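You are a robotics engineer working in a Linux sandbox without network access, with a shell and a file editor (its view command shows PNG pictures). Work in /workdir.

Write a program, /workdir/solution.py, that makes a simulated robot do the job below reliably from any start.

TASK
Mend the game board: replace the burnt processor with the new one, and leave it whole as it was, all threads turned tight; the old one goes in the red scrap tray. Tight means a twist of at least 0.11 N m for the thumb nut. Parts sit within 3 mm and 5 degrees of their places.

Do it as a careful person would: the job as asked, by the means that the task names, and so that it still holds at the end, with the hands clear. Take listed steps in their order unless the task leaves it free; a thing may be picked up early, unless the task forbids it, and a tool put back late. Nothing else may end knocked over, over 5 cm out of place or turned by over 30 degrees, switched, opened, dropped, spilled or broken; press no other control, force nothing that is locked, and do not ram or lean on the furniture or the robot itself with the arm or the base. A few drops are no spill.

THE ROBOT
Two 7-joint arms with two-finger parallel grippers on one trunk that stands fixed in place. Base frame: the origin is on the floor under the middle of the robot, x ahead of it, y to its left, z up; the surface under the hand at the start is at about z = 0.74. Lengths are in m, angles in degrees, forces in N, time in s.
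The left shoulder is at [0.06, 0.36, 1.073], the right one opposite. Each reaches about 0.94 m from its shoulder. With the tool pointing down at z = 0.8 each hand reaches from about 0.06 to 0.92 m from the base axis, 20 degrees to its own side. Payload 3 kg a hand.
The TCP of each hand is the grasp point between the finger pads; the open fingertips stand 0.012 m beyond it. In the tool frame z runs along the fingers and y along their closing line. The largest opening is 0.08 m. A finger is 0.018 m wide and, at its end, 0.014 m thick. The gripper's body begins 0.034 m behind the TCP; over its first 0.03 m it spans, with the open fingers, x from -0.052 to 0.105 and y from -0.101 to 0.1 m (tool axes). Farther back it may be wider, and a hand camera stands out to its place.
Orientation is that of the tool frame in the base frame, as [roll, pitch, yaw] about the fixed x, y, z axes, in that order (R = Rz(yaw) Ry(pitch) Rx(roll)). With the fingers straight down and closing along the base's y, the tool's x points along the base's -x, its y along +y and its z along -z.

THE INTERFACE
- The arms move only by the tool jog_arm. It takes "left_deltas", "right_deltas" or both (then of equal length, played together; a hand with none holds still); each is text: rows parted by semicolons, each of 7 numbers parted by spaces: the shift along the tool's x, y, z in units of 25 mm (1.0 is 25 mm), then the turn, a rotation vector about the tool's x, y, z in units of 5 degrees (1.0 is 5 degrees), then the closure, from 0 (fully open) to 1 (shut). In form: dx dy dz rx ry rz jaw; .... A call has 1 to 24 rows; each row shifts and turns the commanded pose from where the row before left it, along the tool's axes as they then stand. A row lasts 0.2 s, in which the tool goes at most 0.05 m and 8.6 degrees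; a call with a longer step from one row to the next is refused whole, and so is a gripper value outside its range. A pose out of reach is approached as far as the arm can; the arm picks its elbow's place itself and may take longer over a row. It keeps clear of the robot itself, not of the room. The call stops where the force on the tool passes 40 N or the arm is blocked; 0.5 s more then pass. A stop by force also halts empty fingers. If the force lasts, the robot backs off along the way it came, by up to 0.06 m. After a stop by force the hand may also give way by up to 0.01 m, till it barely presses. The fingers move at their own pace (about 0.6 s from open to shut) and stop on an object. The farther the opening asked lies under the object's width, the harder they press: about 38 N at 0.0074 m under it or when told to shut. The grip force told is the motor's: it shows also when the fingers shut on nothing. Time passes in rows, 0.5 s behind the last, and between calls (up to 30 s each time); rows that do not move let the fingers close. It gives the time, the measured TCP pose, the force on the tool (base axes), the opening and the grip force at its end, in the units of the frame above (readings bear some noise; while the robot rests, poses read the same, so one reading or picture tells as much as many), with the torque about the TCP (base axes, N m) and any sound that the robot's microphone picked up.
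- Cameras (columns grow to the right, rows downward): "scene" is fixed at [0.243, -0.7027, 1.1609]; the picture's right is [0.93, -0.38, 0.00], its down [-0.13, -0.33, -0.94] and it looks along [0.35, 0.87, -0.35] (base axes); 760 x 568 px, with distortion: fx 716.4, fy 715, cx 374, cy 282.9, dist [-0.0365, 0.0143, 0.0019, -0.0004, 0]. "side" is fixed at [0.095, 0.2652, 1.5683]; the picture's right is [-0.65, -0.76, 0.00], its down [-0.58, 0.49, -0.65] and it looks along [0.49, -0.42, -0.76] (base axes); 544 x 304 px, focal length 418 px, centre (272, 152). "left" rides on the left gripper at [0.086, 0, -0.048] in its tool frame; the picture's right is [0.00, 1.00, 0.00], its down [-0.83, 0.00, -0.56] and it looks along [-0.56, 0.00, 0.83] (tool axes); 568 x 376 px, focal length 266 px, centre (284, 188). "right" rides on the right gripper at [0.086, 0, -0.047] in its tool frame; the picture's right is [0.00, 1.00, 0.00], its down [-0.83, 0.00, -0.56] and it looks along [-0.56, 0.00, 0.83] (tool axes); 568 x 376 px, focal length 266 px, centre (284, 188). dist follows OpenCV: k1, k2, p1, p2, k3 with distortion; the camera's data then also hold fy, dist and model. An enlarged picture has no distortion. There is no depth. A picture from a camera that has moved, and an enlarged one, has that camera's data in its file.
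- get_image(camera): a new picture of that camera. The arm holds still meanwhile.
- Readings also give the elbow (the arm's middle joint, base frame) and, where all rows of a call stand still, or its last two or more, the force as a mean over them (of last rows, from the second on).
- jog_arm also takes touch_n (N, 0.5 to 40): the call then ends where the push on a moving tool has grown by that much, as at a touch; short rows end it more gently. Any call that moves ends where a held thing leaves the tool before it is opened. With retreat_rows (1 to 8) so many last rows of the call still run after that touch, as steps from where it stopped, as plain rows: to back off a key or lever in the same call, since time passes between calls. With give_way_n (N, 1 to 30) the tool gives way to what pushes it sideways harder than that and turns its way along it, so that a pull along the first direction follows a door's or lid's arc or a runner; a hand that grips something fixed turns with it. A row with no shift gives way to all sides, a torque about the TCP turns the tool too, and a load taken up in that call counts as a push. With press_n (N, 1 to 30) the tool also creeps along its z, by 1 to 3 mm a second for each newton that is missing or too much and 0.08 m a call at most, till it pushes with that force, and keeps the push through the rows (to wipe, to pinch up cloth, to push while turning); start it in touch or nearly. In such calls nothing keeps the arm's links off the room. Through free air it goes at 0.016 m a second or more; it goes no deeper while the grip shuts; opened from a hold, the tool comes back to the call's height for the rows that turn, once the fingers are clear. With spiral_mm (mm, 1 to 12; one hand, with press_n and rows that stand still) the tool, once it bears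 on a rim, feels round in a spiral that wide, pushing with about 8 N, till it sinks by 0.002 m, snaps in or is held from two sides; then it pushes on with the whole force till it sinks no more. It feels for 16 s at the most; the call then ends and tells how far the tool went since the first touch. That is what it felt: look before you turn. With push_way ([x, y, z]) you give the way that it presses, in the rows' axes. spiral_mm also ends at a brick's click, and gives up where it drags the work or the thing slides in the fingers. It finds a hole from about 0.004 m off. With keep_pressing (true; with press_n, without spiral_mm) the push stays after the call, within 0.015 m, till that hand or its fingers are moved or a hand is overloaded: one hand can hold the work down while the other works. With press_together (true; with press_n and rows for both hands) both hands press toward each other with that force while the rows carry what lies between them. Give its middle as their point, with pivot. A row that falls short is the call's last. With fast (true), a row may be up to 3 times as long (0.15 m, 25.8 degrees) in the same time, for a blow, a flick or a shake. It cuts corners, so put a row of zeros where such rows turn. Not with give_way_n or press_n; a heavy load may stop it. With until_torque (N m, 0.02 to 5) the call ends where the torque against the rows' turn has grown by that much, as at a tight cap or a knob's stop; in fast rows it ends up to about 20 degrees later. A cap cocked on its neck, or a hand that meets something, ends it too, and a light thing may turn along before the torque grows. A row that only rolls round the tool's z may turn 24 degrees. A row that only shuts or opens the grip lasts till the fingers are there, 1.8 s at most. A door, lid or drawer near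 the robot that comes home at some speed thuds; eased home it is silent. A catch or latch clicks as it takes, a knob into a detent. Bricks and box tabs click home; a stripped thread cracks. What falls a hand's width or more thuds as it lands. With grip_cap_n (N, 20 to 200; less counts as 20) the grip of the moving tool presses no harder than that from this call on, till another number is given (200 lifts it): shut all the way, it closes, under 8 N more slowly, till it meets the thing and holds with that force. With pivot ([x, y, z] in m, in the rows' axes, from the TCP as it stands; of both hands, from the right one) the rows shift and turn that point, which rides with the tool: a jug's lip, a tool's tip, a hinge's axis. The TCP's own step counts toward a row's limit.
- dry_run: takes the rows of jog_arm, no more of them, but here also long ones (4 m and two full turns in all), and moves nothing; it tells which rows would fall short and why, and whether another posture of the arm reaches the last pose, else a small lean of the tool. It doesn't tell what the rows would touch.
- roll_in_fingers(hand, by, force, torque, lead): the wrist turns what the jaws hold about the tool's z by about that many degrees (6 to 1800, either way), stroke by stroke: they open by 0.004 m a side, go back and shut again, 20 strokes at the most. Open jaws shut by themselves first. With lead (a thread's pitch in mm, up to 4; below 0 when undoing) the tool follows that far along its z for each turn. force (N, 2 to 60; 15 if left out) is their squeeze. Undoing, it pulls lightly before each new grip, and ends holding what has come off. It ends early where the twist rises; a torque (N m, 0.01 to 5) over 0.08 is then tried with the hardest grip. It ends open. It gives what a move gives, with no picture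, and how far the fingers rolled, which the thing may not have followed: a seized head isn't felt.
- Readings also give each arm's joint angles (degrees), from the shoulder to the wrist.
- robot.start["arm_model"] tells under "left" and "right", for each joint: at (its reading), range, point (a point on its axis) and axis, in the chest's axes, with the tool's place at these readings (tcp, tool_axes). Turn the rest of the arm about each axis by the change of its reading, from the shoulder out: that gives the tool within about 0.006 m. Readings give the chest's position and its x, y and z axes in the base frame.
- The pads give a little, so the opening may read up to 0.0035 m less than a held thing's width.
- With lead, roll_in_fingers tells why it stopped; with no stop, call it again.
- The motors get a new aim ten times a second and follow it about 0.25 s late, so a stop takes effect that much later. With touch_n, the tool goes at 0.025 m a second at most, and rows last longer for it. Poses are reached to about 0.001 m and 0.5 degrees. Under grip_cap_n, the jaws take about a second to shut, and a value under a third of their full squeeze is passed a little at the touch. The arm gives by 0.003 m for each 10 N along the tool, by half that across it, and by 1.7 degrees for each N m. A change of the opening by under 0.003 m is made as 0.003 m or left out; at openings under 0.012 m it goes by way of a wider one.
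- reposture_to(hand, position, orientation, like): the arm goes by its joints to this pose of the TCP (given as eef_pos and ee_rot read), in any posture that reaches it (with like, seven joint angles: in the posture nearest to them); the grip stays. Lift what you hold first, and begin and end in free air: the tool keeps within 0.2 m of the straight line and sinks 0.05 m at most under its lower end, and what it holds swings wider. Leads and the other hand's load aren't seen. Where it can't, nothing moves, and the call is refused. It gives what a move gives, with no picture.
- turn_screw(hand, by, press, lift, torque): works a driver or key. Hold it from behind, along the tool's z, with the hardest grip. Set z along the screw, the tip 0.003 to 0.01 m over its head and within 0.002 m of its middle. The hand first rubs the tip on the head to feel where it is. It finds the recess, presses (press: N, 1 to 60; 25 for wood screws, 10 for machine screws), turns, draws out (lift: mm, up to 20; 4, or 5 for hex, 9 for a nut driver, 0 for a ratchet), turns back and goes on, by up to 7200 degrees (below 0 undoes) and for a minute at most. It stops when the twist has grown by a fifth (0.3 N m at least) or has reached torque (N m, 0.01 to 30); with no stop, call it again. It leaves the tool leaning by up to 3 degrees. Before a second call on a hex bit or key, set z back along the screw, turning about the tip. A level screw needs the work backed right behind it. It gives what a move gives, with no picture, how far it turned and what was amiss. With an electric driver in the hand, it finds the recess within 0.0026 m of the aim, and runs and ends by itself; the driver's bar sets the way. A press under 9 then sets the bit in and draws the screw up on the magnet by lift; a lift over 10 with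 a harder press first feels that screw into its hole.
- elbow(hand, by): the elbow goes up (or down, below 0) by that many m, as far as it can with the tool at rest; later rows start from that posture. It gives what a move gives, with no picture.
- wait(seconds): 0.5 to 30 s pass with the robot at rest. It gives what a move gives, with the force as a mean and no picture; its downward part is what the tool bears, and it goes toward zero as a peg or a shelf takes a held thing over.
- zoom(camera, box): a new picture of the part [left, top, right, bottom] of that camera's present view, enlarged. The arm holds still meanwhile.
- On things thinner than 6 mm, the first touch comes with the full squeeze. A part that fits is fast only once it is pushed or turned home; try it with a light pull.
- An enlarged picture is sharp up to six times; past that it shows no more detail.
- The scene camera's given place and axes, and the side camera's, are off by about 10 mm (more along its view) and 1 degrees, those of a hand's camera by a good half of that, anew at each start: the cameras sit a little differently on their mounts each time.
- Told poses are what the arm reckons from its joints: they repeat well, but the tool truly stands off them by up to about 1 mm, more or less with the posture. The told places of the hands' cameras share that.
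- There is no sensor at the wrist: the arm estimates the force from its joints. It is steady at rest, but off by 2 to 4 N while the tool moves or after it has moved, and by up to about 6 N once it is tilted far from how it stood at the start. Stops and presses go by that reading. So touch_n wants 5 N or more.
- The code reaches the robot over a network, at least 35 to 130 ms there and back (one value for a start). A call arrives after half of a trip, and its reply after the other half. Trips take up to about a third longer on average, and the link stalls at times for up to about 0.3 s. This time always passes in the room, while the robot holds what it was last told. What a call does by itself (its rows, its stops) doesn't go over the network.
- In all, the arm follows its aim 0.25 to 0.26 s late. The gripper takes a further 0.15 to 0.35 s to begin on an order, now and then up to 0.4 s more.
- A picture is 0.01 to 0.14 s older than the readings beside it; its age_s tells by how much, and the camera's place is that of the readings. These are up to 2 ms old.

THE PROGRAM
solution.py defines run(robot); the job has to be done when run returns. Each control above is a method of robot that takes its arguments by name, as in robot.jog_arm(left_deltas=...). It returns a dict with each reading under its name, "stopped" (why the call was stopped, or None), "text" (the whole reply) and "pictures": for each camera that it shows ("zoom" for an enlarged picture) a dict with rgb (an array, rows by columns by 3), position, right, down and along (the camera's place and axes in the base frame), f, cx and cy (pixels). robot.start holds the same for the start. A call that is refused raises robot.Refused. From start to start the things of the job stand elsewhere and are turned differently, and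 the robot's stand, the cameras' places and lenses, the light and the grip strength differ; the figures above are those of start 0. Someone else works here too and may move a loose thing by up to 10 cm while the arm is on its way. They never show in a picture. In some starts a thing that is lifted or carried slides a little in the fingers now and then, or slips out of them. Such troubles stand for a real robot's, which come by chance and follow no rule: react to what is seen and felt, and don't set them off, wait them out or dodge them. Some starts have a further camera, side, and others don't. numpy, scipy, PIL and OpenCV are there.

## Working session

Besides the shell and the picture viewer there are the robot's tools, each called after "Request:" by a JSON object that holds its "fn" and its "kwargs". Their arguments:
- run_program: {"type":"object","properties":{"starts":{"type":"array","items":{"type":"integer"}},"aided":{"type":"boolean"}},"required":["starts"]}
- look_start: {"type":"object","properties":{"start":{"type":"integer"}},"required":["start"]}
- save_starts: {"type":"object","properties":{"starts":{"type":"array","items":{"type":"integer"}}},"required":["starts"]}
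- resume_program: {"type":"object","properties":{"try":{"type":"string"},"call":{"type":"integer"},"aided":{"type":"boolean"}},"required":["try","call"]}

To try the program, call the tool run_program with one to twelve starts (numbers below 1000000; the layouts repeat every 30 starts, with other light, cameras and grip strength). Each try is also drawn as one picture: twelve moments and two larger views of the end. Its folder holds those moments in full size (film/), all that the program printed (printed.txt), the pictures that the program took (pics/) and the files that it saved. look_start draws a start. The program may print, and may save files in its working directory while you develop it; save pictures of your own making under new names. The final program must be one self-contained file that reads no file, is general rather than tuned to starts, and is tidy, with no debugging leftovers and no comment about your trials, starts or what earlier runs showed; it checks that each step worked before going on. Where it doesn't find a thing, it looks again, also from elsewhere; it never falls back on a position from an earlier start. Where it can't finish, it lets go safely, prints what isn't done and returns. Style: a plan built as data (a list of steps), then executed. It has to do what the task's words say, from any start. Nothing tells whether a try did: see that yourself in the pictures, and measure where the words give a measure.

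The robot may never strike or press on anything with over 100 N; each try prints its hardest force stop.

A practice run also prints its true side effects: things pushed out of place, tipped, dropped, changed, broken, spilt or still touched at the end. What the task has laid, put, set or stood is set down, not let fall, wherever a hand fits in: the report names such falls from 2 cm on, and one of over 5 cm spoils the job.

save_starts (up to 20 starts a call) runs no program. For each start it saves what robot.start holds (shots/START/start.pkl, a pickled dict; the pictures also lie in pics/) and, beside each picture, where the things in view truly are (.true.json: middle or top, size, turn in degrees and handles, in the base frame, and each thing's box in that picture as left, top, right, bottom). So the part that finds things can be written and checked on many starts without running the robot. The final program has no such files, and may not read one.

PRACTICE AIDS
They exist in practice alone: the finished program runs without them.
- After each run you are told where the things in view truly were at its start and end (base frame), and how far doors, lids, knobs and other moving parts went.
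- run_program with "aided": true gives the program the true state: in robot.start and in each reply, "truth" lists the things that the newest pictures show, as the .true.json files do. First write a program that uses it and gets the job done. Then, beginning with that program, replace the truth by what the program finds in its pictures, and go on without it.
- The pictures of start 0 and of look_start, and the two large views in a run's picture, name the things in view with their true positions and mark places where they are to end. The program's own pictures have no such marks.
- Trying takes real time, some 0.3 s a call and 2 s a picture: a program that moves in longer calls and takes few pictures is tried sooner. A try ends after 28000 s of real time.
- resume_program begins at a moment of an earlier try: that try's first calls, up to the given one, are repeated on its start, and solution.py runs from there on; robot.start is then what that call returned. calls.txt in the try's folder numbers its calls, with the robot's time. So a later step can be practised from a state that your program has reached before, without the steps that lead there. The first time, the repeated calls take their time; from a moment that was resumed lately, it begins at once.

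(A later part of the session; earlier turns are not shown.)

```bash
cd /workdir; cat src/40_job.py src/50_plan.py
```

```text
# --------------------------------------------------------------------------
# The job
# --------------------------------------------------------------------------

STUD_TOP = TABLE_Z + 73 * MM
CLEAR_Z = STUD_TOP + 14 * MM    # fingers and loads pass over everything at this height
PITCH = 0.7 * MM
THREAD = 4 * MM                 # a seated nut rises this far before it is free
STROKE = 11 * ROLL_ROW
TIGHT_NM = 0.15
TRAY_FLOOR = TABLE_Z + 4 * MM
SPARE_FOOT = TABLE_Z + 12 * MM


@dataclass(eq=False)
class Part:
    name: str
    shape: Shape
    seat: np.ndarray            # its place, in the board's frame
    width: float
    grip: float                 # height of the TCP over its foot when held
    opening: float
    place: str = "seat"         # seat, spares, mat, scrap, hand or lost
    pose: np.ndarray = None     # where it was last seen or let go
    hold: np.ndarray = field(default_factory=lambda: np.eye(4))     # its pose in the hand


def make_parts():
    def part(name, shape, seat, width, grip, opening, place="seat"):
        return Part(name, shape, pose_at(*np.array(seat) * MM), width * MM, grip * MM, opening * MM, place)

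    parts = [
        part("first nut", NUT, (*STUDS[0], 66), 17, 14, 28),
        part("second nut", NUT, (*STUDS[1], 66), 17, 14, 28),
        part("fan guard", GUARD, (0, 0, 60), 50, 13.8, 64),
        part("fan", FAN, (0, 0, 45), 50, 16, 64),
        part("heat sink", SINK, (0, 0, 25), 50, 19, 64),
        part("burnt processor", PROCESSOR, (0, 0, 17), 27.5, 15.8, 40),
        part("new processor", PROCESSOR, (0, 0, 17), 27.5, 15.8, 40, "spares"),
    ]
    return {part.name: part for part in parts}


def upright(pose):
    return pose_at(*pose[:3, 3], yaw_of(pose))


def turned_like(shape, pose, model):
    """Of the poses in which the shape looks the same, the one turned most like the model."""
    gap = wrapped(yaw_of(model) - yaw_of(pose))
    return pose @ pose_at(yaw=gap - wrapped(gap, shape.period) if shape.period else gap)


def tray_kind(view, pose):
    red, green, blue = colour_at(view, pose, [(x, y, 4) for x in (-27, 27) for y in (-27, 0, 27)])
    if green < 0.56 * red and 0.7 * green < blue < 0.57 * red:
        return "scrap"
    return "spares" if green < 0.88 * red and blue > green else None


class Job:
    def __init__(self, robot):
        self.robot = robot
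        self.arms = [Arm(robot, "left"), Arm(robot, "right")]
        self.active = None
        self.parts = make_parts()
        self.board = None
        self.trays = {}
        self.mat = None
        self.free = None

    # ---- arms

    def rest(self, arm):
        arm.travel(pose_at(0.42, 0.40 * arm.sign, 1.0), 1.0)

    def use(self, arm):
        """Make that arm the working one, with the other out of its way."""
        if arm is not self.active:
            for other in self.arms:
                if other is not arm and self.active in (None, other):
                    self.rest(other)
            self.active = arm
        return arm

    def arm_for(self, *poses):
        return min(self.arms, key=lambda arm: max(arm.distance(pose) for pose in poses))

    def ready(self, arm):
        self.use(arm)
        if not arm.calibrated:
            self.calibrate(arm)
        return arm

    def calibrate(self, arm):
        """Learn how the camera sits on the hand from four views round the board."""
        self.see_board(arm)
        views, poses = [], []
        for wrist, height in ((65, 0.15), (-20, 0.19), (-105, 0.15), (-185, 0.19)):
            place = arm.within_reach(raised(self.board @ pose_at(y=-0.015), height))
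            arm.travel(arm.with_wrist(place, wrist), CLEAR_Z)
            views.append(arm.look())
            yaws = yaw_of(self.board) + np.array([-3, 0, 3])
            found = find(BOARD, views[-1], self.board[:2, 3], 0.03, TABLE_Z, slack(20, 20, 1, 20), yaws)
            if not found or found[0][1] < 0.3:
                raise Trouble("lost sight of the board")
            poses.append(found[0][0])
        terms = np.vstack([np.c_[np.eye(3)[:, :2], -view.pose[:3, :3]] for view in views])
        seen = np.concatenate([pose[:3, 3] - (0, 0, TABLE_Z) for pose in poses])
        x, y, *shift = np.linalg.lstsq(terms, seen, rcond=None)[0]
        for view in views:
            view.mount = arm.mount @ pose_at(*shift)
        spans = (3, 2, 1.5, 1.2, 1, 0.7, 0.5, 0.5)
        board, _ = fit(BOARD, pose_at(x, y, TABLE_Z, yaw_of(poses[1])), views, LEVEL, spans, calibrate=True)
        if min(agreement(BOARD, board, [view]) for view in views) < 0.33:
            raise Trouble("the views of the board disagree")
        self.board, arm.mount, arm.calibrated = board, views[0].mount, True

    # ---- finding things

    def survey(self, arms):
        """Views of the whole bench from high up, one after another."""
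        for x, y in ((0.38, 0.14), (0.54, 0.28), (0.54, 0.0), (0.40, 0.40)):
            for arm in arms:
                self.use(arm).travel(pose_at(x, y * arm.sign, 1.04), 1.04)
                yield arm, arm.look()

    def find_board(self):
        for _, view in self.survey([self.active] if self.active else self.arms):
            found = find(BOARD, view, view.pose[:2, 3] + (0.25, 0), 0.36, TABLE_Z, slack(20, 20, 1, 20))
            if found and found[0][1] > 0.4:
                self.board = pose_at(*found[0][0][:2, 3], TABLE_Z, yaw_of(found[0][0]))
                return
        raise Trouble("the board is nowhere to be seen")

    def track_board(self, view):
        """Follow the board in this view.  Tells whether it was seen."""
        free = slack(20, 0.7, 0.15, 20) if self.active.calibrated else slack(20, 20, 1, 20)
        found = find(BOARD, view, self.board[:2, 3], 0.13, TABLE_Z, free)
        if not found or found[0][1] < 0.33:
            return False
        pose, _ = fit(BOARD, found[0][0], [view], free, (0.7, 0.5))
        height = pose[2, 3] if self.active.calibrated else TABLE_Z
        self.board = pose_at(*pose[:2, 3], np.clip(height, TABLE_Z - MM, TABLE_Z + MM), yaw_of(pose))
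        return True

    def see_board(self, arm):
        """Look at the board from right above it, and return that view."""
        for _ in range(4):
            place = arm.within_reach(raised(self.board, 0.135))
            arm.travel(place if arm.can_face(place) else arm.with_wrist(place, 40), CLEAR_Z + 0.02)
            view, before = arm.look(), self.board
            if not self.track_board(view):
                self.find_board()
            elif apart(before, self.board) < 0.015:
                return view
        raise Trouble("the board can't be made out")

    def spot_tray(self, view, kind, centre, radius):
        for score, pose in search(TRAY, view.reds(), centre, radius, TABLE_Z, count=8):
            if score > 0.45 and tray_kind(view, pose) == kind:
                self.trays[kind] = pose_at(*pose[:3, 3], wrapped(yaw_of(pose), 90))
                return True
        return False

    def find_tray(self, kind):
        arms = sorted(self.arms, key=lambda arm: arm.side != ("left" if kind == "scrap" else "right"))
        for arm in arms:
            for _, view in self.survey([arm]):
                if self.spot_tray(view, kind, view.pose[:2, 3] + (0.25, 0), 0.4):
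                    return self.trays[kind]
        raise Trouble("the %s tray is nowhere to be seen" % kind)

    def examine(self, arm, view, part, pose, free):
        """Fit the part closely in an enlarged picture.  Returns its pose, or None if it isn't there."""
        close = arm.zoom(view, part.shape, pose)
        pose, share = fit(part.shape, pose, [close], free, (2, 1.4, 1, 0.7, 0.5, 0.4))
        if part.shape is PROCESSOR:
            red, _, blue = colour_at(close, pose, [(x, y, 8) for x, y in ((-11, 6), (-11, 11), (11, 11), (11, -11))])
            if (red > 1.35 * blue) != (part.name == "burnt processor"):
                return None
        return pose if share > 0.5 else None

    def spot(self, arm, view, part, radius, foot):
        """Search the view for a loose part."""
        others = [other.pose for other in self.parts.values() if other is not part and other.place == "mat"]
        others += [self.board @ other.seat for other in self.parts.values()
                   if other.shape is NUT and other.place == "seat"]
        found = [pose for pose, share in find(part.shape, view, part.pose[:2, 3], radius, foot)
                 if share > 0.3 and all(apart(pose, other) > 0.012 for other in others)]
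        for pose in found[:2]:
            pose = self.examine(arm, view, part, pose, slack(20, 0.7, 0.3, 20))
            if pose is not None:
                return turned_like(part.shape, pose, part.pose)
        return None

    def locate(self, arm, part):
        """Find a part and end with the hand above it."""
        if part.place == "seat":
            view = self.see_board(arm)
            pose = self.examine(arm, view, part, self.board @ part.seat, slack(1, 0.4, 0.3, 1))
            if pose is None:
                raise Trouble("the %s isn't seen in its place" % part.name)
            part.pose = pose
            return
        foot = SPARE_FOOT if part.place == "spares" else TABLE_Z
        for shift in ((0, 0), (0, 0), (-0.1, 0), (-0.03, 0.12), (-0.03, -0.12), (0.06, 0)):
            place = arm.within_reach(pose_at(*part.pose[:2, 3] + shift, foot + 0.105))
            arm.travel(place, CLEAR_Z + 0.02)
            view = arm.look()
            pose = self.spot(arm, view, part, 0.13, foot)
            if pose is None:
                pose = self.spot(arm, view, part, 0.13, TABLE_Z + 14 * MM if foot == TABLE_Z else TABLE_Z)
            if pose is not None:
                part.pose = pose
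                return
        raise Trouble("the %s is nowhere to be seen" % part.name)

    def free_spot(self, arm):
        """A place on the bare mat, near the board and in reach of both arms."""
        cell, half = 5 * MM, 0.32
        if self.free is None:
            arm.travel(pose_at(max(0.34, self.board[0, 3] - 0.22), self.board[1, 3], 1.0), CLEAR_Z + 0.02)
            centre = self.board[:2, 3] - (0.1, 0)
            bare, self.mat = bare_mat(arm.look(), centre, half, cell, self.mat)
            room = cv2.distanceTransform(np.pad(bare, 1).astype(np.uint8), cv2.DIST_L2, 5)[1:-1, 1:-1] * cell
            self.free = centre + (np.argwhere(room > 0.05) - len(bare) // 2) * cell, room[room > 0.05]
        spots, room = self.free
        from_stack = np.linalg.norm(spots - self.board[:2, 3], axis=1)
        cost = from_stack - 2 * np.minimum(room, 0.07) + 1e3 * (from_stack < 0.16)
        for other in self.arms:
            cost += 1e3 * (np.linalg.norm(spots - other.shoulder, axis=1) > 0.72)
        for part in self.parts.values():
            if part.place == "mat":
                cost += 1e3 * (np.linalg.norm(spots - part.pose[:2, 3], axis=1) < 0.055 + part.width * 0.7)
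        if not len(cost) or cost.min() > 1:
            self.free = None
            raise Trouble("there is no free place on the mat")
        return pose_at(*spots[cost.argmin()], TABLE_Z)

    # ---- taking and putting

    def pick(self, arm, part):
        """Grip a part that is free, and lift it clear."""
        for _ in range(3):
            self.locate(arm, part)
            if arm.distance(part.pose) > REACH + 0.02:
                raise Trouble("the %s is out of this arm's reach" % part.name)
            grasp = raised(upright(part.pose), part.grip)
            if part.shape is NUT:
                x, y = (grasp - self.board)[:2, 3]
                grasp = pose_at(*grasp[:3, 3], wrapped(math.degrees(math.atan2(y, x)), 180) * (math.hypot(x, y) < 0.16))
                if not arm.can_face(grasp):
                    grasp = grasp @ pose_at(yaw=180)
            elif not arm.can_face(grasp):
                grasp = grasp @ pose_at(yaw=180)
            top = STUD_TOP if part.place == "seat" else part.pose[2, 3] + part.shape.face + 6 * MM
            arm.jaw = 1 - part.opening / 0.08
            arm.travel(raised(grasp, max(top + 0.018, 0.80) - grasp[2, 3]), CLEAR_Z + 0.012)
            pose = self.examine(arm, arm.look(), part, part.pose, slack(1, 0.3, 0.3, 1))
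            if pose is not None and apart(pose, part.pose) < 1.5 * MM:
                break
        else:
            raise Trouble("the %s isn't where it was seen" % part.name)
        arm.feel((grasp[2, 3] + 4 * MM, 5 * MM), (grasp[2, 3], 2 * MM))
        if arm.pose[2, 3] > grasp[2, 3] + 2.5 * MM:
            raise Trouble("the hand can't get down to the %s" % part.name)
        arm.settle(grasp)
        arm.shut()
        if not arm.holds(part):
            raise Trouble("the grip missed the %s" % part.name)
        part.hold = between(arm.pose, upright(part.pose))
        part.hold[1, 3] = 0.0
        self.lift(arm, part)

    def lift(self, arm, part):
        start, came_from = arm.pose[2, 3], part.place
        arm.load, part.place = part, "hand"
        if came_from == "seat" and arm.feel((start + 6 * MM, 2 * MM), (CLEAR_Z + part.grip, 5 * MM), touch=9):
            arm.feel((start, 2 * MM))
            arm.open(part.opening)
            part.place = came_from
            raise Trouble("the %s doesn't come free" % part.name)
        arm.move(raised(arm.aim, CLEAR_Z + part.grip - arm.aim[2, 3]))

    def release(self, arm, part, place):
        part.pose, part.place = upright(arm.pose @ part.hold), place
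        arm.open(part.opening)
        arm.move(raised(arm.aim, CLEAR_Z + 0.02 - arm.aim[2, 3]))

    def set_down(self, arm, part, spot, place):
        """Lower the part in the hand until it stands on the spot, and let go."""
        height = spot[2, 3] - part.hold[2, 3]
        arm.move(raised(arm.aim, height + 0.014 - arm.aim[2, 3]))
        arm.feel((height - 2.5 * MM, 2 * MM))
        self.release(arm, part, place)

    def park(self, arm, part):
        for _ in range(3):
            spot = self.free_spot(arm)
            arm.travel(raised(spot, CLEAR_Z + part.grip - TABLE_Z), CLEAR_Z + part.grip)
            bare, _ = bare_mat(arm.look(), spot[:2, 3], 0.03, 3 * MM, self.mat)
            if bare.mean() > 0.93:
                return self.set_down(arm, part, spot, "mat")
            self.free = None
        raise Trouble("there is no free place on the mat")

    def scrap(self, arm, part):
        for _ in range(3):
            tray = self.trays["scrap"]
            arm.travel(raised(tray, CLEAR_Z + part.grip - TABLE_Z), CLEAR_Z + part.grip)
            if not self.spot_tray(arm.look(), "scrap", tray[:2, 3], 0.13):
                del self.trays["scrap"]
                break
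            if apart(tray, self.trays["scrap"]) < 10 * MM:
                return self.set_down(arm, part, raised(tray, TRAY_FLOOR - TABLE_Z), "scrap")
        raise Trouble("the scrap tray isn't where it was seen")

    def check_hold(self, arm, view, part):
        """Measure how the part sits in the fingers."""
        expected = arm.pose @ part.hold
        close = arm.zoom(view, part.shape, expected)
        pose, share = fit(part.shape, expected, [close], slack(0.6, 0.4, 0.4, 1), (1.2, 0.8, 0.5, 0.4))
        for x, z in ((0, 0), (-3, 0), (3, 0), (0, -3), (-3, -3), (3, -3), (0, -6)):
            start = arm.pose @ pose_at(x * MM, 0, z * MM) @ part.hold
            slid, better = fit(part.shape, start, [close], slack(4, 4, 8, 2), (4, 3, 2, 1.4, 1, 0.7, 0.5, 0.4))
            if better > share + 0.15:
                pose, share = slid, better - 0.14
        if share < 0.45 or tilt_of(between(arm.pose, pose)) > 3:
            raise Trouble("the %s has shifted in the fingers" % part.name)
        part.hold = upright(between(arm.pose, pose))
        if part.shape is NUT:
            part.hold = pose_at(*part.hold[:3, 3])
            if math.hypot(*part.hold[:2, 3]) > 1.2 * MM:
                raise Trouble("the %s has shifted in the fingers" % part.name)

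    def line_up(self, arm, part):
        """Bring the part in the hand just over its place.  Returns the hand's pose for it seated."""
        for _ in range(4):
            goal = self.board @ part.seat @ np.linalg.inv(part.hold)
            if part.shape is NUT:
                goal = goal @ pose_at(yaw=yaw_of(arm.with_wrist(goal, 30)) - yaw_of(goal))
            hover = raised(goal, STUD_TOP + 5 * MM - (self.board @ part.seat)[2, 3])
            arm.travel(hover, hover[2, 3] if apart(arm.pose, hover) < 0.01 else CLEAR_Z + part.grip)
            view, before = arm.look(), self.board @ part.seat
            if not self.track_board(view):
                self.see_board(arm)
            elif apart(before, self.board @ part.seat) < 4 * MM:
                self.check_hold(arm, view, part)
                seat = self.board @ part.seat
                if part.shape is NUT:
                    seat = pose_at(*seat[:3, 3], yaw_of(arm.aim))
                return seat @ np.linalg.inv(part.hold)
        raise Trouble("the board can't be made out")

    def insert(self, arm, part, entry, depth):
        """Lower the part onto its place, which begins entry above the seat, until it is depth above it."""
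        for attempt in range(3):
            goal = self.line_up(arm, part)
            seated = goal[2, 3]
            arm.settle(raised(goal, entry + 2.5 * MM))
            arm.feel((seated + max(depth, entry - 4 * MM), 1.2 * MM), (seated + depth + 3 * MM, 4 * MM),
                     (seated + depth - 1.5 * MM, 1.5 * MM))
            if arm.pose[2, 3] > seated + depth + 1.5 * MM and attempt:
                arm.play([arm.row()] * 3, press_n=8, spiral_mm=3)
            if arm.pose[2, 3] < seated + depth + 1.5 * MM:
                return
            arm.feel((STUD_TOP + 5 * MM - part.hold[2, 3], 3 * MM), touch=12)
        raise Trouble("the %s doesn't go into its place" % part.name)

    def mount(self, arm, part):
        foot = TABLE_Z + part.seat[2, 3]
        self.insert(arm, part, 4.5 * MM if part.shape is PROCESSOR else STUD_TOP - foot, 0.0)
        self.release(arm, part, "seat")
        view = self.see_board(arm)
        seat = self.board @ part.seat
        pose = self.examine(arm, view, part, seat, slack(1.5, 1.5, 2, 2))
        if pose is None or np.linalg.norm((pose - seat)[:3, 3]) > 2.2 * MM or tilt_of(pose) > 3:
            raise Trouble("the %s doesn't sit right" % part.name)

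    def fetch(self, part, goal=None):
        """Take a part with an arm that reaches the goal too, passing it on by way of the mat if need be."""
        if part.place == "seat":
            part.pose = self.board @ part.seat
        elif part.pose is None:
            part.pose = self.find_tray("spares")
        ends = [part.pose] if goal is None else [part.pose, goal]
        arm = self.arm_for(*ends)
        if goal is not None and max(arm.distance(end) for end in ends) > REACH and part.place != "mat":
            self.park(self.fetch(part), part)
            arm = self.arm_for(goal)
        self.ready(arm)
        self.free_spot(arm)
        self.pick(arm, part)
        return arm

    # ---- threads

    def nut_height(self, arm, nut):
        """How far a nut on its stud stands above its seat."""
        view = self.see_board(arm)
        seat = self.board @ nut.seat
        close = arm.zoom(view, NUT, raised(seat, 2 * MM))
        pose, share = max((fit(NUT, raised(seat, height * MM), [close], slack(0.05, 5, 0.1, 0.1), (1.5, 1, 0.7, 0.5))
                           for height in (0, 2, 4)), key=lambda found: found[1])
        if share < 0.4:
            raise Trouble("the %s isn't seen on its stud" % nut.name)
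        return pose[2, 3] - seat[2, 3]

    def straddle(self, arm, nut, height, way):
        """Put the open fingers round a nut, the wrist wound up for strokes that way (1 undoes)."""
        place = raised(self.board @ nut.seat, nut.grip + max(0.0, height))
        place = arm.with_wrist(place, 72 if way * arm.sign < 0 else 72 - STROKE)
        arm.jaw = 1 - nut.opening / 0.08
        arm.travel(raised(place, 0.018), CLEAR_Z + 0.015)
        if arm.feel((place[2, 3], 4 * MM)) and arm.pose[2, 3] > place[2, 3] + 2 * MM:
            raise Trouble("the hand can't get down to the %s" % nut.name)
        arm.settle(place)

    def stroke(self, arm, nut, degrees, back=None):
        """Grip, turn, let go and turn back."""
        wide = 1 - nut.opening / 0.08
        rows = [arm.row(jaw=1.0), *arm.roll_rows(degrees, jaw=1.0), arm.row(jaw=wide)]
        if arm.play(rows + arm.roll_rows(-degrees if back is None else back, jaw=wide), grip_cap_n=GRIP_N):
            raise Trouble("the hand was stopped while turning the %s" % nut.name)

    def unscrew(self, nut):
        arm = self.ready(self.arm_for(self.board))
        self.free_spot(arm)
        for _ in range(6):
            height = self.nut_height(arm, nut)
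            strokes = min(4, round((THREAD - 0.4 * MM - height) / PITCH * 360 / STROKE))
            self.straddle(arm, nut, height, 1)
            if strokes > 1:
                for _ in range(strokes):
                    self.stroke(arm, nut, STROKE)
                continue
            reply = self.robot.roll_in_fingers(hand=arm.side, by=-900, lead=-PITCH / MM, force=20)
            arm.read(reply)
            arm.aim, arm.jaw = arm.pose, 1 - nut.opening / 0.08
            if "come off" in reply["text"]:
                arm.shut()
                nut.hold = pose_at(z=-nut.grip)
                self.lift(arm, nut)
                return arm
        raise Trouble("the %s doesn't come off" % nut.name)

    def start_thread(self, nut):
        arm = self.fetch(nut, self.board)
        self.insert(arm, nut, STUD_TOP - TABLE_Z - nut.seat[2, 3], THREAD)
        arm.load, nut.place = None, "seat"
        room = arm.wrist_for(arm.aim) - WRIST[0] if arm.sign > 0 else WRIST[1] - arm.wrist_for(arm.aim)
        self.stroke(arm, nut, -min(room, STROKE), back=0)

    def tighten(self, nut):
        arm = self.ready(self.arm_for(self.board))
        for _ in range(6):
            height = self.nut_height(arm, nut)
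            self.straddle(arm, nut, height - MM, -1)
            if height > 0.5 * MM:
                for _ in range(min(4, math.ceil(height / PITCH * 360 / STROKE))):
                    self.stroke(arm, nut, -STROKE)
            elif self.twist_home(arm, nut):
                return
        raise Trouble("the %s doesn't come tight" % nut.name)

    def twist_home(self, arm, nut):
        """Turn the nut slowly until it has twice in a row resisted with more than the twist needed."""
        start, resisted = arm.aim, 0
        for _ in range(5):
            arm.shut()
            stopped = arm.play(arm.roll_rows(-160, 8), until_torque=TIGHT_NM)
            resisted = resisted + 1 if stopped and "torque" in stopped else 0
            arm.open(nut.opening)
            if resisted == 2:
                return True
            arm.move(start)
        return False

    # ---- the steps of the plan

    def take_off(self, name):
        part = self.parts[name]
        if part.place != "mat":
            threaded = part.shape is NUT and part.place == "seat"
            self.park(self.unscrew(part) if threaded else self.fetch(part), part)

    def throw_out(self, name):
        part = self.parts[name]
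        tray = self.trays["scrap"] if "scrap" in self.trays else self.find_tray("scrap")
        self.scrap(self.fetch(part, tray), part)

    def put_on(self, name):
        part = self.parts[name]
        self.mount(self.fetch(part, self.board), part)

    def screw_on(self, name):
        nut = self.parts[name]
        if nut.place != "seat":
            self.start_thread(nut)
        self.tighten(nut)

    def withdraw(self):
        for arm in self.arms:
            self.rest(arm)

    def recover(self):
        """Get to a safe state: nothing in the hand, and the hand up."""
        arm = self.active
        if arm is None:
            return
        part = arm.load
        if part and arm.holds(part):
            arm.feel((CLEAR_Z + part.grip, 4 * MM), touch=15)
            self.park(arm, part)
            return
        if part:
            part.pose, part.place = upright(arm.pose @ part.hold), "lost"
        arm.open(min(0.08, arm.width + 0.012))
        arm.feel((max(CLEAR_Z + 0.02, arm.pose[2, 3]), 5 * MM), touch=15)


# --------------------------------------------------------------------------
# The plan
# --------------------------------------------------------------------------

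PLAN = [
    ("find the board", Job.find_board),
    ("take off the first nut", Job.take_off, "first nut"),
    ("take off the second nut", Job.take_off, "second nut"),
    ("take off the fan guard", Job.take_off, "fan guard"),
    ("take off the fan", Job.take_off, "fan"),
    ("take off the heat sink", Job.take_off, "heat sink"),
    ("put the burnt processor in the scrap tray", Job.throw_out, "burnt processor"),
    ("put in the new processor", Job.put_on, "new processor"),
    ("put on the heat sink", Job.put_on, "heat sink"),
    ("put on the fan", Job.put_on, "fan"),
    ("put on the fan guard", Job.put_on, "fan guard"),
    ("screw the first nut tight", Job.screw_on, "first nut"),
    ("screw the second nut tight", Job.screw_on, "second nut"),
    ("take the hands away", Job.withdraw),
]
ATTEMPTS = 5


def attempt(job, action, *arguments):
    """Run one action.  Tells whether it worked."""
    try:
        action(job, *arguments)
        return True
    except (Trouble, job.robot.Refused) as trouble:
        print("  trouble:", trouble)
        return False


def run(robot):
    job = Job(robot)
    for number, (title, action, *arguments) in enumerate(PLAN):
        for _ in range(ATTEMPTS):
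            if attempt(job, action, *arguments):
                break
            attempt(job, Job.recover)
        else:
            attempt(job, Job.withdraw)
            print("Not done:", "; ".join(step[0] for step in PLAN[number:-1]))
            return
    print("The board is mended.")
```

```bash
cd /workdir; cat dev/spy.py; cat dev/lib.py; cat dev/ev.sh; cat dev/x2.py; ls runs; ls runs/015_*; nproc; free -g
```

```text
# ======================= development logging (not part of the final program)
import pickle as _pk, time as _tm, traceback as _tb
_L = open("log.txt", "w")
_S = dict(t=0.0, n=0, truth=None, views=[], depth=0)
def _log(*a):
    print("%6.1f %4d " % (_S["t"], _S["n"]) + "  " * _S["depth"] + " ".join(str(x) for x in a), file=_L, flush=True)
def _p(pose):
    if pose is None: return "None"
    return "(%.1f %.1f %.1f y%.1f t%.1f)" % (*(pose[:3, 3] * 1e3), yaw_of(pose), tilt_of(pose))
def _fmt(x):
    if isinstance(x, np.ndarray) and x.shape == (4, 4): return _p(x)
    if isinstance(x, Part): return "<%s %s>" % (x.name, x.place)
    if isinstance(x, Arm): return x.side
    if isinstance(x, View): return "view%d" % x.number
    if isinstance(x, Shape): return [k for k, v in globals().items() if v is x][0]
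    if isinstance(x, (float, np.floating)): return "%.4f" % x
    if isinstance(x, (list, tuple)): return "[" + " ".join(_fmt(v) for v in x[:5]) + "]"
    if isinstance(x, np.ndarray): return np.array2string(x, precision=3, suppress_small=True, threshold=8).replace("\n", "")
    return str(x)
class _Robot:
    def __init__(s, robot):
        s.robot, s.start, s.Refused = robot, robot.start, robot.Refused
        s.truth(robot.start)
    def truth(s, r):
        tr = r.get("truth")
        if not tr: return
        _S["truth"] = tr
        things = tr["things"] if isinstance(tr, dict) else tr
        seen = _S.setdefault("seen", {})
        k = {}
        for t in things:
            if "centre" not in t or "yaw" not in t: continue
            k[t["name"]] = k.get(t["name"], 0) + 1
            key = t["name"] + str(k[t["name"]])
            val = "%s yaw %.0f tilt %s" % ([round(v * 1e3) for v in t["centre"]], t["yaw"] + 90, t.get("tilt"))
            if seen.get(key) != val:
                seen[key] = val; _log("      TRUTH", key, val)
    def __getattr__(s, name):
        def call(**kw):
            _S["n"] += 1
            r = getattr(s.robot, name)(**kw)
            _S["t"] = r.get("time", _S["t"])
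            side = "left" if "left_deltas" in kw or kw.get("hand") == "left" else "right"
            if name in ("get_image", "zoom"):
                s.truth(r)
            else:
                rows = kw.get(side + "_deltas", "")
                opts = {k: v for k, v in kw.items() if not k.endswith("deltas")}
                _log("  . %s %s n%d %s -> %s w%.1f g%.0f F%s M%.2f j7 %.0f %s" % (name[:4], side[0], rows.count(";") + 1, opts or "",
                     np.round(np.array(r[side + "_eef_pos"]) * 1e3, 1).tolist(), r[side + "_width"] * 1e3, r[side + "_grasp_force"],
                     np.round(r[side + "_ft_force"], 1).tolist(), r[side + "_moment"][2], r[side + "_joint angles"][6], "STOP " + r["stopped"] if r["stopped"] else ""))
                extra = [l for l in r["text"].split("\n") if l and not l.startswith(("left_", "right_", "time", "chest"))]
                if extra and (name != "jog_arm" or "sound" in r["text"].lower() or "reach" in r["text"] or "press_n" in kw or "heard" in r["text"]): _log("    text:", " | ".join(extra)[:400])
            return r
        return call
_vi = View.__init__
def _view_init(self, picture, tcp, offset, mount):
    _vi(self, picture, tcp, offset, mount)
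    self.number = _S["n"]
    _S["views"].append(dict(n=_S["n"], told=self.told, mount=mount, f=self.f, centre=self.centre, truth=_S["truth"], tcp=np.array(tcp)))
View.__init__ = _view_init
def _wrap(owner, name, quiet=False):
    f = getattr(owner, name) if owner else globals()[name]
    def g(*a, **k):
        args = " ".join(_fmt(x) for x in (a[1:] if owner else a))
        if not quiet: _log(name, args)
        _S["depth"] += 1; t0 = _tm.process_time()
        try:
            r = f(*a, **k)
        except Exception as e:
            _S["depth"] -= 1; _log("!!", name, type(e).__name__, e); raise
        _S["depth"] -= 1
        if quiet: _log(name, args, "=>", _fmt(r), "cpu%.1f" % (_tm.process_time() - t0))
        elif r is not None: _log(name, "=>", _fmt(r))
        if name == "check_hold": _log("hold", _p(a[-1].hold), twist_of(a[-1].hold)[3:].round(3))
        if name == "track_board": _log("board", _p(a[0].board))
        if name == "calibrate": _log("board", _p(a[0].board), "mount", (twist_of(a[1].mount) * ([1e3] * 3 + [57.3] * 3)).round(2))
        if name == "settle": _log("settled", ((a[0].pose - a[1])[:3, 3] * 1e3).round(2), "yaw %.2f tilt %.2f" % (wrapped(yaw_of(a[0].pose) - yaw_of(a[1])), tilt_of(a[0].pose)))
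        return r
    if owner: setattr(owner, name, g)
    else: globals()[name] = g
    return f, g
_swap = {}
for _n, _f in list(vars(Job).items()):
    if callable(_f) and not _n.startswith("_") and _n not in ("survey", "use", "arm_for", "ready"):
        _a, _b = _wrap(Job, _n); _swap[_a] = _b
PLAN = [(s[0], _swap.get(s[1], s[1]), *s[2:]) for s in PLAN]
for _n in ("settle", "feel"): _wrap(Arm, _n)
for _n in ("find", "tray_kind"): _wrap(None, _n, True)
_fit = fit
def fit(shape, pose, views, *a, **k):
    r = _fit(shape, pose, views, *a, **k)
    import sys
    if sys._getframe(1).f_code.co_name not in ("find", "<listcomp>"):
        _log("fit", _fmt(shape), _fmt(views), _p(pose), "=>", _p(r[0]), "%.2f" % r[1])
    return r
_run = run
def run(robot):
    try:
        _run(_Robot(robot))
        print("sim time %.0f, calls %d" % (_S["t"], _S["n"]))
    except Exception:
        _log(_tb.format_exc()); print(_tb.format_exc()[-600:])
    finally:
        _pk.dump(_S["views"], open("views.pkl", "wb"))
import pickle,sys,time,glob,json
def load(p): return pickle.load(open(p,'rb'))
def use(*files):
    g=sys._getframe(1).f_globals
    for f in files: exec(compile(open('/workdir/'+f).read(),f,'exec'),g)
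def overlay(view,shape,pose,k=2,span=1.0):
    import cv2,numpy as np
    im=cv2.resize(view.rgb[:,:,::-1].astype(np.uint8),None,fx=k,fy=k,interpolation=cv2.INTER_CUBIC)
    px,_=view.project(shape.points@pose[:3,:3].T+pose[:3,3]); m=view.match(shape,pose,span*.001)
    for p,f,mi,pi in zip(px,m.found,m.miss,m.pitch):
        c=(0,255,0) if f and abs(mi)<max(.6,.0003*pi) else (0,160,255) if f else (0,0,255)
        if abs(p).max()<3000: cv2.circle(im,(int(((p[0]+.5)*k-.5)*16),int(((p[1]+.5)*k-.5)*16)),14,c,-1,cv2.LINE_AA,4)
    return im
def thing(tr,name): return [t for t in tr if t['name']==name]
import numpy as np
from scipy.spatial.transform import Rotation
OFF=np.array([[0,1,0],[-.8264,0,-.5631],[-.5631,0,.8264]])@np.array([.0857,0,-.0478])
def tool(d):
    r=d['read']; side=d['side']; T=np.eye(4); T[:3,:3]=Rotation.from_euler('xyz',r[side+'_ee_rot'],degrees=True).as_matrix(); T[:3,3]=r[side+'_eef_pos']; return T
def runview(run,n,G):
    """View number n of a dev run"""
    from PIL import Image
    k,d=[(k,v) for k,v in enumerate(load(f'/workdir/runs/{run}/views.pkl')) if v['n']==n][0]
    fs=sorted((int(f.split('/')[-1].split('_')[0]),f) for f in glob.glob(f'/workdir/runs/{run}/pics/*.png'))
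    f=[f for i,f in fs if i][k]
    v=G['View'].__new__(G['View']); v.rgb=np.asarray(Image.open(f).convert('RGB'),np.float32); v.blurred={}
    v.f,v.centre,v.told,v.mount=d['f'],d['centre'],d['told'],d['mount']; v.truth=d['truth']; v.tcp=d['tcp']; v.d=d
    return v
def sheet(ims,cols,out='/tmp/v/a.png',w=None):
    import cv2
    if w: ims=[cv2.resize(i,(w,int(i.shape[0]*w/i.shape[1])),interpolation=cv2.INTER_AREA) for i in ims]
    h=max(i.shape[0] for i in ims); W=max(i.shape[1] for i in ims)
    ims=[np.pad(i,((0,h-i.shape[0]),(0,W-i.shape[1]),(0,0))) for i in ims]
    while len(ims)%cols: ims.append(ims[0]*0)
    cv2.imwrite(out,np.vstack([np.hstack(ims[i:i+cols]) for i in range(0,len(ims),cols)]))
SRC=('src/00_head.py','src/10_shapes.py','src/20_vision.py','src/30_arm.py','src/40_job.py')
np.set_printoptions(precision=2,suppress=True,linewidth=170)
import re
def logfits(run,shape,pat=None):
    """(view number, start pose numbers, end pose numbers, share, context line) of the fits in a log"""
    out=[]; ctx=''
    for l in open(f'/workdir/runs/{run}/log.txt'):
        m=re.search(r' (examine|check_hold|nut_height) (left|right)',l)
        if m: ctx=l.strip()
        m=re.search(r'fit %s \[view(\d+)\] \((.*?)\) => \((.*?)\) ([\d.]+)'%shape,l)
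        if m and (pat is None or re.search(pat,ctx)):
            num=lambda s:[float(x.lstrip('yt')) for x in s.split()]
            out.append((int(m[1]),num(m[2]),num(m[3]),float(m[4]),ctx))
    return out
def drops(pat='014_*'):
    return [(f.split('/')[-2],d) for f in sorted(glob.glob(f'/workdir/runs/{pat}/drops.pkl')) for d in load(f)]
#!/bin/sh
# ev.sh run pattern before after : log round each match, without noise
cut -c1-${5:-170} /workdir/runs/$1/log.txt | grep -v "TRUTH \(game\|yellow\|orange\|pink\|red\|teal\|brown\|large\|button\)\|fit BOARD\|track_board\|find BOARD" | sed 's/   */  /g; s/the commanded pose.*//' | grep -m${6:-1} -B$3 -A$4 "$2"

def run(robot):
    robot = _Robot(robot)
    try:
        job = Job(robot); rng = np.random.default_rng(int(abs(robot.start["pictures"]["scene"]["position"][0]) * 1e4)); out = []
        job.find_board()
        for name in job.parts:
            part = job.parts[name]
            try:
                arm = job.unscrew(part) if part.shape is NUT else job.fetch(part)
                here = arm.aim
                if name == "new processor": goal = job.board; start = rng.uniform(0.0, 0.2)
                else:
                    goal = job.free_spot(arm) if name != "burnt processor" else job.board @ pose_at(0.05, 0.25)
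                    a = rng.uniform(-0.6, 0.6); d = goal[:2, 3] - here[:2, 3]; d = np.array([[np.cos(a), -np.sin(a)], [np.sin(a), np.cos(a)]]) @ d
                    goal = pose_at(*(here[:2, 3] + d))
                d = goal[:2, 3] - here[:2, 3]; L = np.linalg.norm(d); d /= L
                dist = L - rng.uniform(0.03, 0.14) if name == "new processor" else rng.uniform(0.03, 0.14)
                at = arm.within_reach(pose_at(*(here[:2, 3] + d * (dist - 0.03)), here[2, 3]))
                if part.shape is not NUT and name != "new processor": at[:3, :3] = here[:3, :3]
                arm.move(at); arm.load = None
                step = arm.aim[:3, :3].T @ np.r_[d, 0] * rng.uniform(0.004, 0.016)
                arm.play([arm.row(step, jaw=1 - (part.width + 0.004) / 0.08)] * 6)
            except Dropped:
                _log("NATURAL DROP")
            part.place = "gone"; arm.load = None
            arm.open(0.08); arm.move(raised(arm.aim, 0.04)); arm.look()
            nm = {"fan": "cooling fan"}.get(name, "thumb nut" if part.shape is NUT else name)
            tr = _S["truth"]; tr = tr["things"] if isinstance(tr, dict) else tr
            c = [t for t in tr if t["name"] == nm and all(np.linalg.norm(np.array(t["centre"]) - o["t"]["centre"]) > 0.004 for o in out)
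                 and np.linalg.norm(np.array(t["centre"]) - (job.board @ job.parts["second nut"].seat)[:3, 3] - (0, 0, 0.005)) > 0.004]
            if not c: _log("NOT IN VIEW", name); continue
            t = c[0]; P = pose_at(*t["centre"]); vs = []
            for wrist in (40, -50, -140):
                arm.travel(arm.with_wrist(arm.within_reach(pose_at(*t["centre"][:2], 0.85)), wrist), 0.85)
                v = arm.look(); z = arm.zoom(v, Shape(box(0, 0, *[part.width * 1500] * 2, 0, ANY), 0, 1, 0), P); vs.append((v.number, z.number))
            out.append(dict(name=name, t=t, views=vs, board=job.board))
            b = apply(np.linalg.inv(job.board), t["centre"]) * 1e3
            _log("LANDED", name, b[:2].round(), t["foot_top_z"], "tilt", t["tilt"])
            _pk.dump(out, open("drops.pkl", "wb"))
    except Exception:
        _log(_tb.format_exc())
    finally:
        _pk.dump(_S["views"], open("views.pkl", "wb"))
003_start0
004_start0
005_start0
006_start0
006_start30
006_start60
006_start90
007_start0
008_start0
009_start0
010_start0
011_start0
011_start1
011_start11
011_start2
011_start4
011_start7
012_start0
012_start2
012_start3
013_start3
014_start0
014_start1
014_start10
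014_start11
014_start12
014_start2
014_start3
014_start4
014_start5
014_start6
014_start7
014_start8
015_start13
015_start14
015_start15
015_start16
015_start17
015_start18
015_start19
015_start20
015_start21
015_start22
015_start23
015_start24
runs/015_start13:
calls.txt
film
film.png
log.txt
pics
printed.txt
solution.py
views.pkl

runs/015_start14:
calls.txt
film
film.png
log.txt
pics
printed.txt
solution.py
views.pkl

runs/015_start15:
calls.txt
film
film.png
log.txt
pics
printed.txt
solution.py
views.pkl

runs/015_start16:
calls.txt
film
film.png
log.txt
pics
printed.txt
solution.py
views.pkl

runs/015_start17:
calls.txt
film
film.png
log.txt
pics
printed.txt
solution.py
views.pkl

runs/015_start18:
calls.txt
film
film.png
log.txt
pics
printed.txt
solution.py
views.pkl

runs/015_start19:
calls.txt
film
film.png
log.txt
pics
printed.txt
solution.py
views.pkl

runs/015_start20:
calls.txt
film
film.png
log.txt
pics
printed.txt
solution.py
views.pkl

runs/015_start21:
calls.txt
film
film.png
log.txt
pics
printed.txt
solution.py
views.pkl

runs/015_start22:
calls.txt
film
film.png
log.txt
pics
printed.txt
solution.py
views.pkl

runs/015_start23:
calls.txt
film
film.png
log.txt
pics
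printed.txt
solution.py
views.pkl

runs/015_start24:
calls.txt
film
film.png
log.txt
pics
printed.txt
solution.py
views.pkl
2
               total        used        free      shared  buff/cache   available
Mem:               3           0           3           0           0           3
Swap:              0           0           0
```

```bash
cd /workdir; for s in 18 19 20 22 24; do echo "== $s"; cat runs/015_start$s/printed.txt | head -20; done; dev/ev.sh 015_start22 "missed the fan guard" 28 6 190
```

```text
== 18
  trouble: the second nut slipped out of the hand
  trouble: the second nut isn't where it was seen
  trouble: the second nut isn't where it was seen
  trouble: the second nut isn't where it was seen
  trouble: the second nut isn't where it was seen
Not done: screw the second nut tight
sim time 784, calls 625
== 19
  trouble: the first nut slipped out of the hand
  trouble: the first nut is nowhere to be seen
  trouble: the first nut is nowhere to be seen
  trouble: the first nut is nowhere to be seen
  trouble: the first nut is nowhere to be seen
Not done: take off the first nut; take off the second nut; take off the fan guard; take off the fan; take off the heat sink; put the burnt processor in the scrap tray; put in the new processor; put on the heat sink; put on the fan; put on the fan guard; screw the first nut tight; screw the second nut tight
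sim time 239, calls 199
== 20
  trouble: the fan slipped out of the hand
The board is mended.
sim time 959, calls 643
== 22
  trouble: the new processor slipped out of the hand
  trouble: the grip missed the fan guard
  trouble: the second nut isn't where it was seen
  trouble: the second nut isn't where it was seen
  trouble: the second nut isn't where it was seen
The board is mended.
sim time 993, calls 719
== 24
  trouble: the fan slipped out of the hand
  trouble: the grip missed the first nut
The board is mended.
sim time 883, calls 609
 584.2  401  free_spot right
 584.2  401  free_spot => (472.5 73.5 740.0 y0.0 t0.0)
 584.2  401  pick right <fan guard mat>
 584.2  401  locate right <fan guard mat>
 586.9  402  . jog_ r n7  -> [427.7, -126.2, 847.4] w64.3 g0 F[-0.3, -0.6, -0.2] M0.06 j7 34 
 587.7  403  . jog_ r n1  -> [428.4, -126.8, 845.8] w64.3 g0 F[-0.2, -0.8, -0.5] M0.11 j7 34 
 588.6  404  . jog_ r n1  -> [428.4, -126.8, 845.8] w64.3 g0 F[-0.1, -0.8, -0.6] M0.10 j7 34 
 588.6  405  spot right view405 <fan guard mat> 0.1300 0.7400
 588.6  405  find GUARD view405 [ 0.428 -0.127] 0.1300 0.7400 => [[(427.9 -127.8 740.0 y-0.2 t0.0) 0.9819]] cpu0.1
 588.6  405  examine right view405 <fan guard mat> (427.9 -127.8 740.0 y-0.2 t0.0) [0.02  0.02  0.001 0.005 0.005 0.349]
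 588.6  406  fit GUARD [view406] (427.9 -127.8 740.0 y-0.2 t0.0) => (427.7 -127.8 740.5 y-0.2 t0.0) 1.00
 588.6  406  examine => (427.7 -127.8 740.5 y-0.2 t0.0)
 588.6  406  spot => (427.7 -127.8 740.5 y-0.2 t0.0)
 589.9  407  . jog_ r n1  -> [428.7, -126.4, 840.2] w64.3 g0 F[-0.2, -1.3, -0.2] M0.05 j7 34 
 590.9  408  . jog_ r n2  -> [428.1, -127.2, 800.7] w64.3 g0 F[0.5, -1.6, 0.2] M0.05 j7 35 
 591.7  409  . jog_ r n1  -> [428.1, -127.2, 800.8] w64.3 g0 F[0.7, -1.7, -0.1] M0.04 j7 35 
 591.7  410  examine right view410 <fan guard mat> (427.7 -127.8 740.5 y-0.2 t0.0) [0.001 0.001 0.  0.005 0.005 0.017]
 591.7  411  fit GUARD [view411] (427.7 -127.8 740.5 y-0.2 t0.0) => (427.7 -127.7 740.5 y-0.2 t0.1) 1.00
 591.7  411  examine => (427.7 -127.7 740.5 y-0.2 t0.1)
 591.7  411  feel [0.7583 0.0050] [0.7543 0.0020]
 594.9  412  . jog_ r n11 {'touch_n': 6} -> [428.0, -126.8, 754.3] w64.3 g0 F[1.2, -0.8, 0.5] M0.12 j7 36 
 594.9  412  feel => False
 594.9  412  settle (427.7 -127.8 754.3 y-0.2 t0.0)
 595.7  413  . jog_ r n1  -> [428.0, -127.1, 755.2] w64.3 g0 F[1.6, -1.1, 0.3] M0.03 j7 36 
 596.5  414  . jog_ r n1  -> [428.2, -127.1, 754.3] w64.3 g0 F[1.6, -1.4, 0.2] M0.03 j7 36 
 597.4  415  . jog_ r n1  -> [427.4, -128.0, 754.3] w64.3 g0 F[1.4, -1.2, -0.4] M0.04 j7 36 
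 597.4  415  settled [-0.33 -0.2  0.01] yaw 0.02 tilt 0.10
 600.2  416  . jog_ r n1 {'grip_cap_n': 28} -> [427.5, -128.0, 754.4] w0.0 g31 F[1.4, -1.1, -0.3] M0.04 j7 36 
 600.2  416  !! pick Trouble the grip missed the fan guard
 600.2  416  !! fetch Trouble the grip missed the fan guard
 600.2  416 !! put_on Trouble the grip missed the fan guard
 600.2  416 recover 
 601.4  417  . jog_ r n1  -> [427.5, -128.0, 754.4] w12.1 g0 F[1.4, -1.0, -0.3] M0.05 j7 36 
 601.4  417  feel [0.8470 0.0050]
 605.9  418  . jog_ r n19 {'touch_n': 15} -> [427.7, -128.3, 847.5] w12.1 g0 F[0.3, -0.2, -0.3] M-0.10 j7 34 
```

```bash
cd /workdir; grep -n "TRUTH fan guard" runs/015_start22/log.txt | cut -c1-150; echo; dev/ev.sh 015_start22 "!! put_on Trouble the grip missed" 0 22 170; echo ======; dev/ev.sh 015_start22 "second nut isn't where" 38 2 170; grep -n "TRUTH thumb" runs/015_start22/log.txt | tail -8 | cut -c1-150
```

```text
4:   0.0    0       TRUTH fan guard1 [592, -71, 803] yaw -11 tilt 0
294: 269.0  130           TRUTH fan guard1 [591, -72, 803] yaw -11 tilt 0
349: 294.9  152           TRUTH fan guard1 [428, -127, 830] yaw 0 tilt 0
368: 305.7  160                 TRUTH fan guard1 [428, -127, 743] yaw 0 tilt 0
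968: 608.4  422               TRUTH fan guard1 [380, -148, 743] yaw 0 tilt 0
1000: 627.2  439               TRUTH fan guard1 [592, -71, 822] yaw -11 tilt 0
1036: 640.3  453             TRUTH fan guard1 [591, -72, 803] yaw -11 tilt 0
1254: 789.9  547                 TRUTH fan guard1 [590, -72, 803] yaw -11 tilt 1
1561: 928.6  688               TRUTH fan guard1 [590, -72, 803] yaw -11 tilt 2
1601: 967.9  703               TRUTH fan guard1 [590, -73, 802] yaw -12 tilt 0

 600.2  416 !! put_on Trouble the grip missed the fan guard
 600.2  416 recover 
 601.4  417  . jog_ r n1  -> [427.5, -128.0, 754.4] w12.1 g0 F[1.4, -1.0, -0.3] M0.05 j7 36 
 601.4  417  feel [0.8470 0.0050]
 605.9  418  . jog_ r n19 {'touch_n': 15} -> [427.7, -128.3, 847.5] w12.1 g0 F[0.3, -0.2, -0.3] M-0.10 j7 34 
 605.9  418  feel => False
 605.9  418 put_on fan guard
 605.9  418  fetch <fan guard mat> (591.4 -72.2 740.0 y-11.5 t0.0)
 605.9  418  free_spot right
 605.9  418  free_spot => (472.5 73.5 740.0 y0.0 t0.0)
 605.9  418  pick right <fan guard mat>
 605.9  418  locate right <fan guard mat>
 606.7  419  . jog_ r n1  -> [428.3, -127.0, 848.6] w12.1 g0 F[0.0, -0.5, -0.2] M-0.10 j7 34 
 607.5  420  . jog_ r n1  -> [428.5, -127.0, 846.6] w12.1 g0 F[0.1, -0.3, -0.2] M0.02 j7 34 
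 608.4  421  . jog_ r n1  -> [428.5, -127.0, 846.7] w12.1 g0 F[0.1, -0.2, -0.1] M0.02 j7 34 
 608.4  422  TRUTH fan guard1 [380, -148, 743] yaw 0 tilt 0
 608.4  422  spot right view422 <fan guard mat> 0.1300 0.7400
 608.4  422  find GUARD view422 [ 0.428 -0.128] 0.1300 0.7400 => [[(380.2 -147.7 740.0 y0.0 t0.0) 0.9910]] cpu0.1
 608.4  422  examine right view422 <fan guard mat> (380.2 -147.7 740.0 y0.0 t0.0) [0.02  0.02  0.001 0.005 0.005 0.349]
 608.4  423  fit GUARD [view423] (380.2 -147.7 740.0 y0.0 t0.0) => (380.2 -147.7 740.3 y-0.0 t0.0) 1.00
 608.4  423  examine => (380.2 -147.7 740.3 y-0.0 t0.0)
 608.4  423  spot => (380.2 -147.7 740.3 y-0.0 t0.0)
 609.8  424  . jog_ r n2  -> [380.1, -147.4, 840.7] w63.8 g0 F[1.3, -0.4, 0.9] M-0.05 j7 34 
======
 793.1  552  examine right view552 <second nut mat> (445.2 8.8 753.7 y0.1 t0.0) [0.001 0.001 0.  0.005 0.005 0.017]
 793.1  553  fit NUT [view553] (445.2 8.8 753.7 y0.1 t0.0) => (445.5 8.5 753.7 y0.1 t0.0) 0.06
 793.1  553  locate right <second nut mat>
 794.4  554  . jog_ r n2  -> [444.9, 8.5, 846.6] w28.2 g0 F[1.0, -0.1, -0.8] M-0.14 j7 46 
 795.2  555  . jog_ r n1  -> [445.0, 8.4, 846.4] w28.2 g0 F[0.8, -0.2, -0.6] M-0.12 j7 46 
 796.0  556  . jog_ r n1  -> [444.9, 8.4, 844.8] w28.2 g0 F[0.7, 0.2, -0.2] M0.00 j7 46 
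 796.9  557  . jog_ r n1  -> [445.0, 8.5, 844.9] w28.2 g0 F[0.8, 0.2, 0.0] M0.00 j7 46 
 796.9  558  spot right view558 <second nut mat> 0.1300 0.7400
 796.9  558  find NUT view558 [0.445 0.009] 0.1300 0.7400 => [[(454.0 7.8 740.0 y-0.0 t0.0) 0.2680]] cpu0.1
 796.9  558  spot right view558 <second nut mat> 0.1300 0.7540
 796.9  558  find NUT view558 [0.445 0.009] 0.1300 0.7540 => [[(444.4 8.7 754.0 y-0.0 t0.0) 0.4330]] cpu0.1
 796.9  558  examine right view558 <second nut mat> (444.4 8.7 754.0 y-0.0 t0.0) [0.02  0.02  0.001 0.005 0.005 0.349]
 796.9  559  fit NUT [view559] (444.4 8.7 754.0 y-0.0 t0.0) => (444.7 8.7 753.8 y-0.0 t0.0) 0.54
 796.9  559  examine => (444.7 8.7 753.8 y-0.0 t0.0)
 796.9  559  spot => (444.7 8.7 753.8 y0.1 t0.0)
 798.2  560  . jog_ r n1  -> [444.8, 8.7, 839.0] w28.2 g0 F[0.7, -0.2, 0.1] M-0.04 j7 46 
 799.2  561  . jog_ r n2  -> [444.4, 8.7, 800.3] w28.2 g0 F[0.0, -0.3, 0.9] M-0.06 j7 46 
 800.0  562  . jog_ r n1  -> [444.8, 8.6, 799.8] w28.2 g0 F[0.3, -0.5, 0.6] M0.03 j7 46 
 800.0  563  examine right view563 <second nut mat> (444.7 8.7 753.8 y0.1 t0.0) [0.001 0.001 0.  0.005 0.005 0.017]
 800.0  564  fit NUT [view564] (444.7 8.7 753.8 y0.1 t0.0) => (443.3 8.5 753.7 y0.1 t0.0) 0.18
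 800.0  564  locate right <second nut mat>
 801.4  565  . jog_ r n2  -> [444.2, 8.6, 847.2] w28.2 g0 F[1.2, -0.7, -0.5] M-0.06 j7 46 
 802.2  566  . jog_ r n1  -> [444.3, 8.6, 847.1] w28.2 g0 F[1.0, -0.8, -0.5] M-0.05 j7 46 
 803.0  567  . jog_ r n1  -> [444.1, 8.7, 844.2] w28.2 g0 F[0.9, -1.1, -0.3] M0.05 j7 46 
 803.9  568  . jog_ r n1  -> [444.2, 8.8, 844.5] w28.2 g0 F[1.0, -1.0, -0.2] M0.07 j7 46 
 803.9  569  spot right view569 <second nut mat> 0.1300 0.7400
 803.9  569  find NUT view569 [0.445 0.009] 0.1300 0.7400 => [[(453.9 8.5 740.0 y-0.0 t0.0) 0.2474]] cpu0.1
 803.9  569  spot right view569 <second nut mat> 0.1300 0.7540
 803.9  569  find NUT view569 [0.445 0.009] 0.1300 0.7540 => [[(443.9 8.9 754.0 y0.0 t0.0) 0.4021]] cpu0.1
 803.9  569  examine right view569 <second nut mat> (443.9 8.9 754.0 y0.0 t0.0) [0.02  0.02  0.001 0.005 0.005 0.349]
 803.9  570  fit NUT [view570] (443.9 8.9 754.0 y0.0 t0.0) => (444.4 8.9 753.8 y0.0 t0.0) 0.55
 803.9  570  examine => (444.4 8.9 753.8 y0.0 t0.0)
 803.9  570  spot => (444.4 8.9 753.8 y0.1 t0.0)
 805.1  571  . jog_ r n1  -> [444.2, 8.7, 838.6] w28.2 g0 F[1.8, -1.3, 0.2] M0.08 j7 46 
 806.2  572  . jog_ r n2  -> [444.6, 9.0, 799.8] w28.2 g0 F[-0.1, -0.6, 0.2] M0.07 j7 46 
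 807.0  573  . jog_ r n1  -> [444.4, 9.0, 799.7] w28.2 g0 F[0.1, -0.7, 0.0] M0.09 j7 46 
 807.0  574  examine right view574 <second nut mat> (444.4 8.9 753.8 y0.1 t0.0) [0.001 0.001 0.  0.005 0.005 0.017]
 807.0  575  fit NUT [view575] (444.4 8.9 753.8 y0.1 t0.0) => (443.9 9.0 753.7 y0.1 t0.0) 0.07
 807.0  575  !! pick Trouble the second nut isn't where it was seen
 807.0  575  !! fetch Trouble the second nut isn't where it was seen
 807.0  575  !! start_thread Trouble the second nut isn't where it was seen
1209: 760.4  527               TRUTH thumb nut1 [575, -49, 811] yaw 209 tilt 0
1255: 789.9  547                 TRUTH thumb nut1 [575, -49, 811] yaw 85 tilt 0
1490: 879.3  665               TRUTH thumb nut2 [606, -96, 824] yaw -86 tilt 0
1524: 890.4  674               TRUTH thumb nut1 [575, -48, 811] yaw 85 tilt 0
1525: 890.4  674               TRUTH thumb nut2 [607, -95, 815] yaw 215 tilt 0
1563: 928.6  688               TRUTH thumb nut1 [575, -49, 811] yaw 85 tilt 0
1564: 928.6  688               TRUTH thumb nut2 [607, -96, 813] yaw 248 tilt 0
1603: 967.9  703               TRUTH thumb nut2 [607, -96, 811] yaw -89 tilt 0
```

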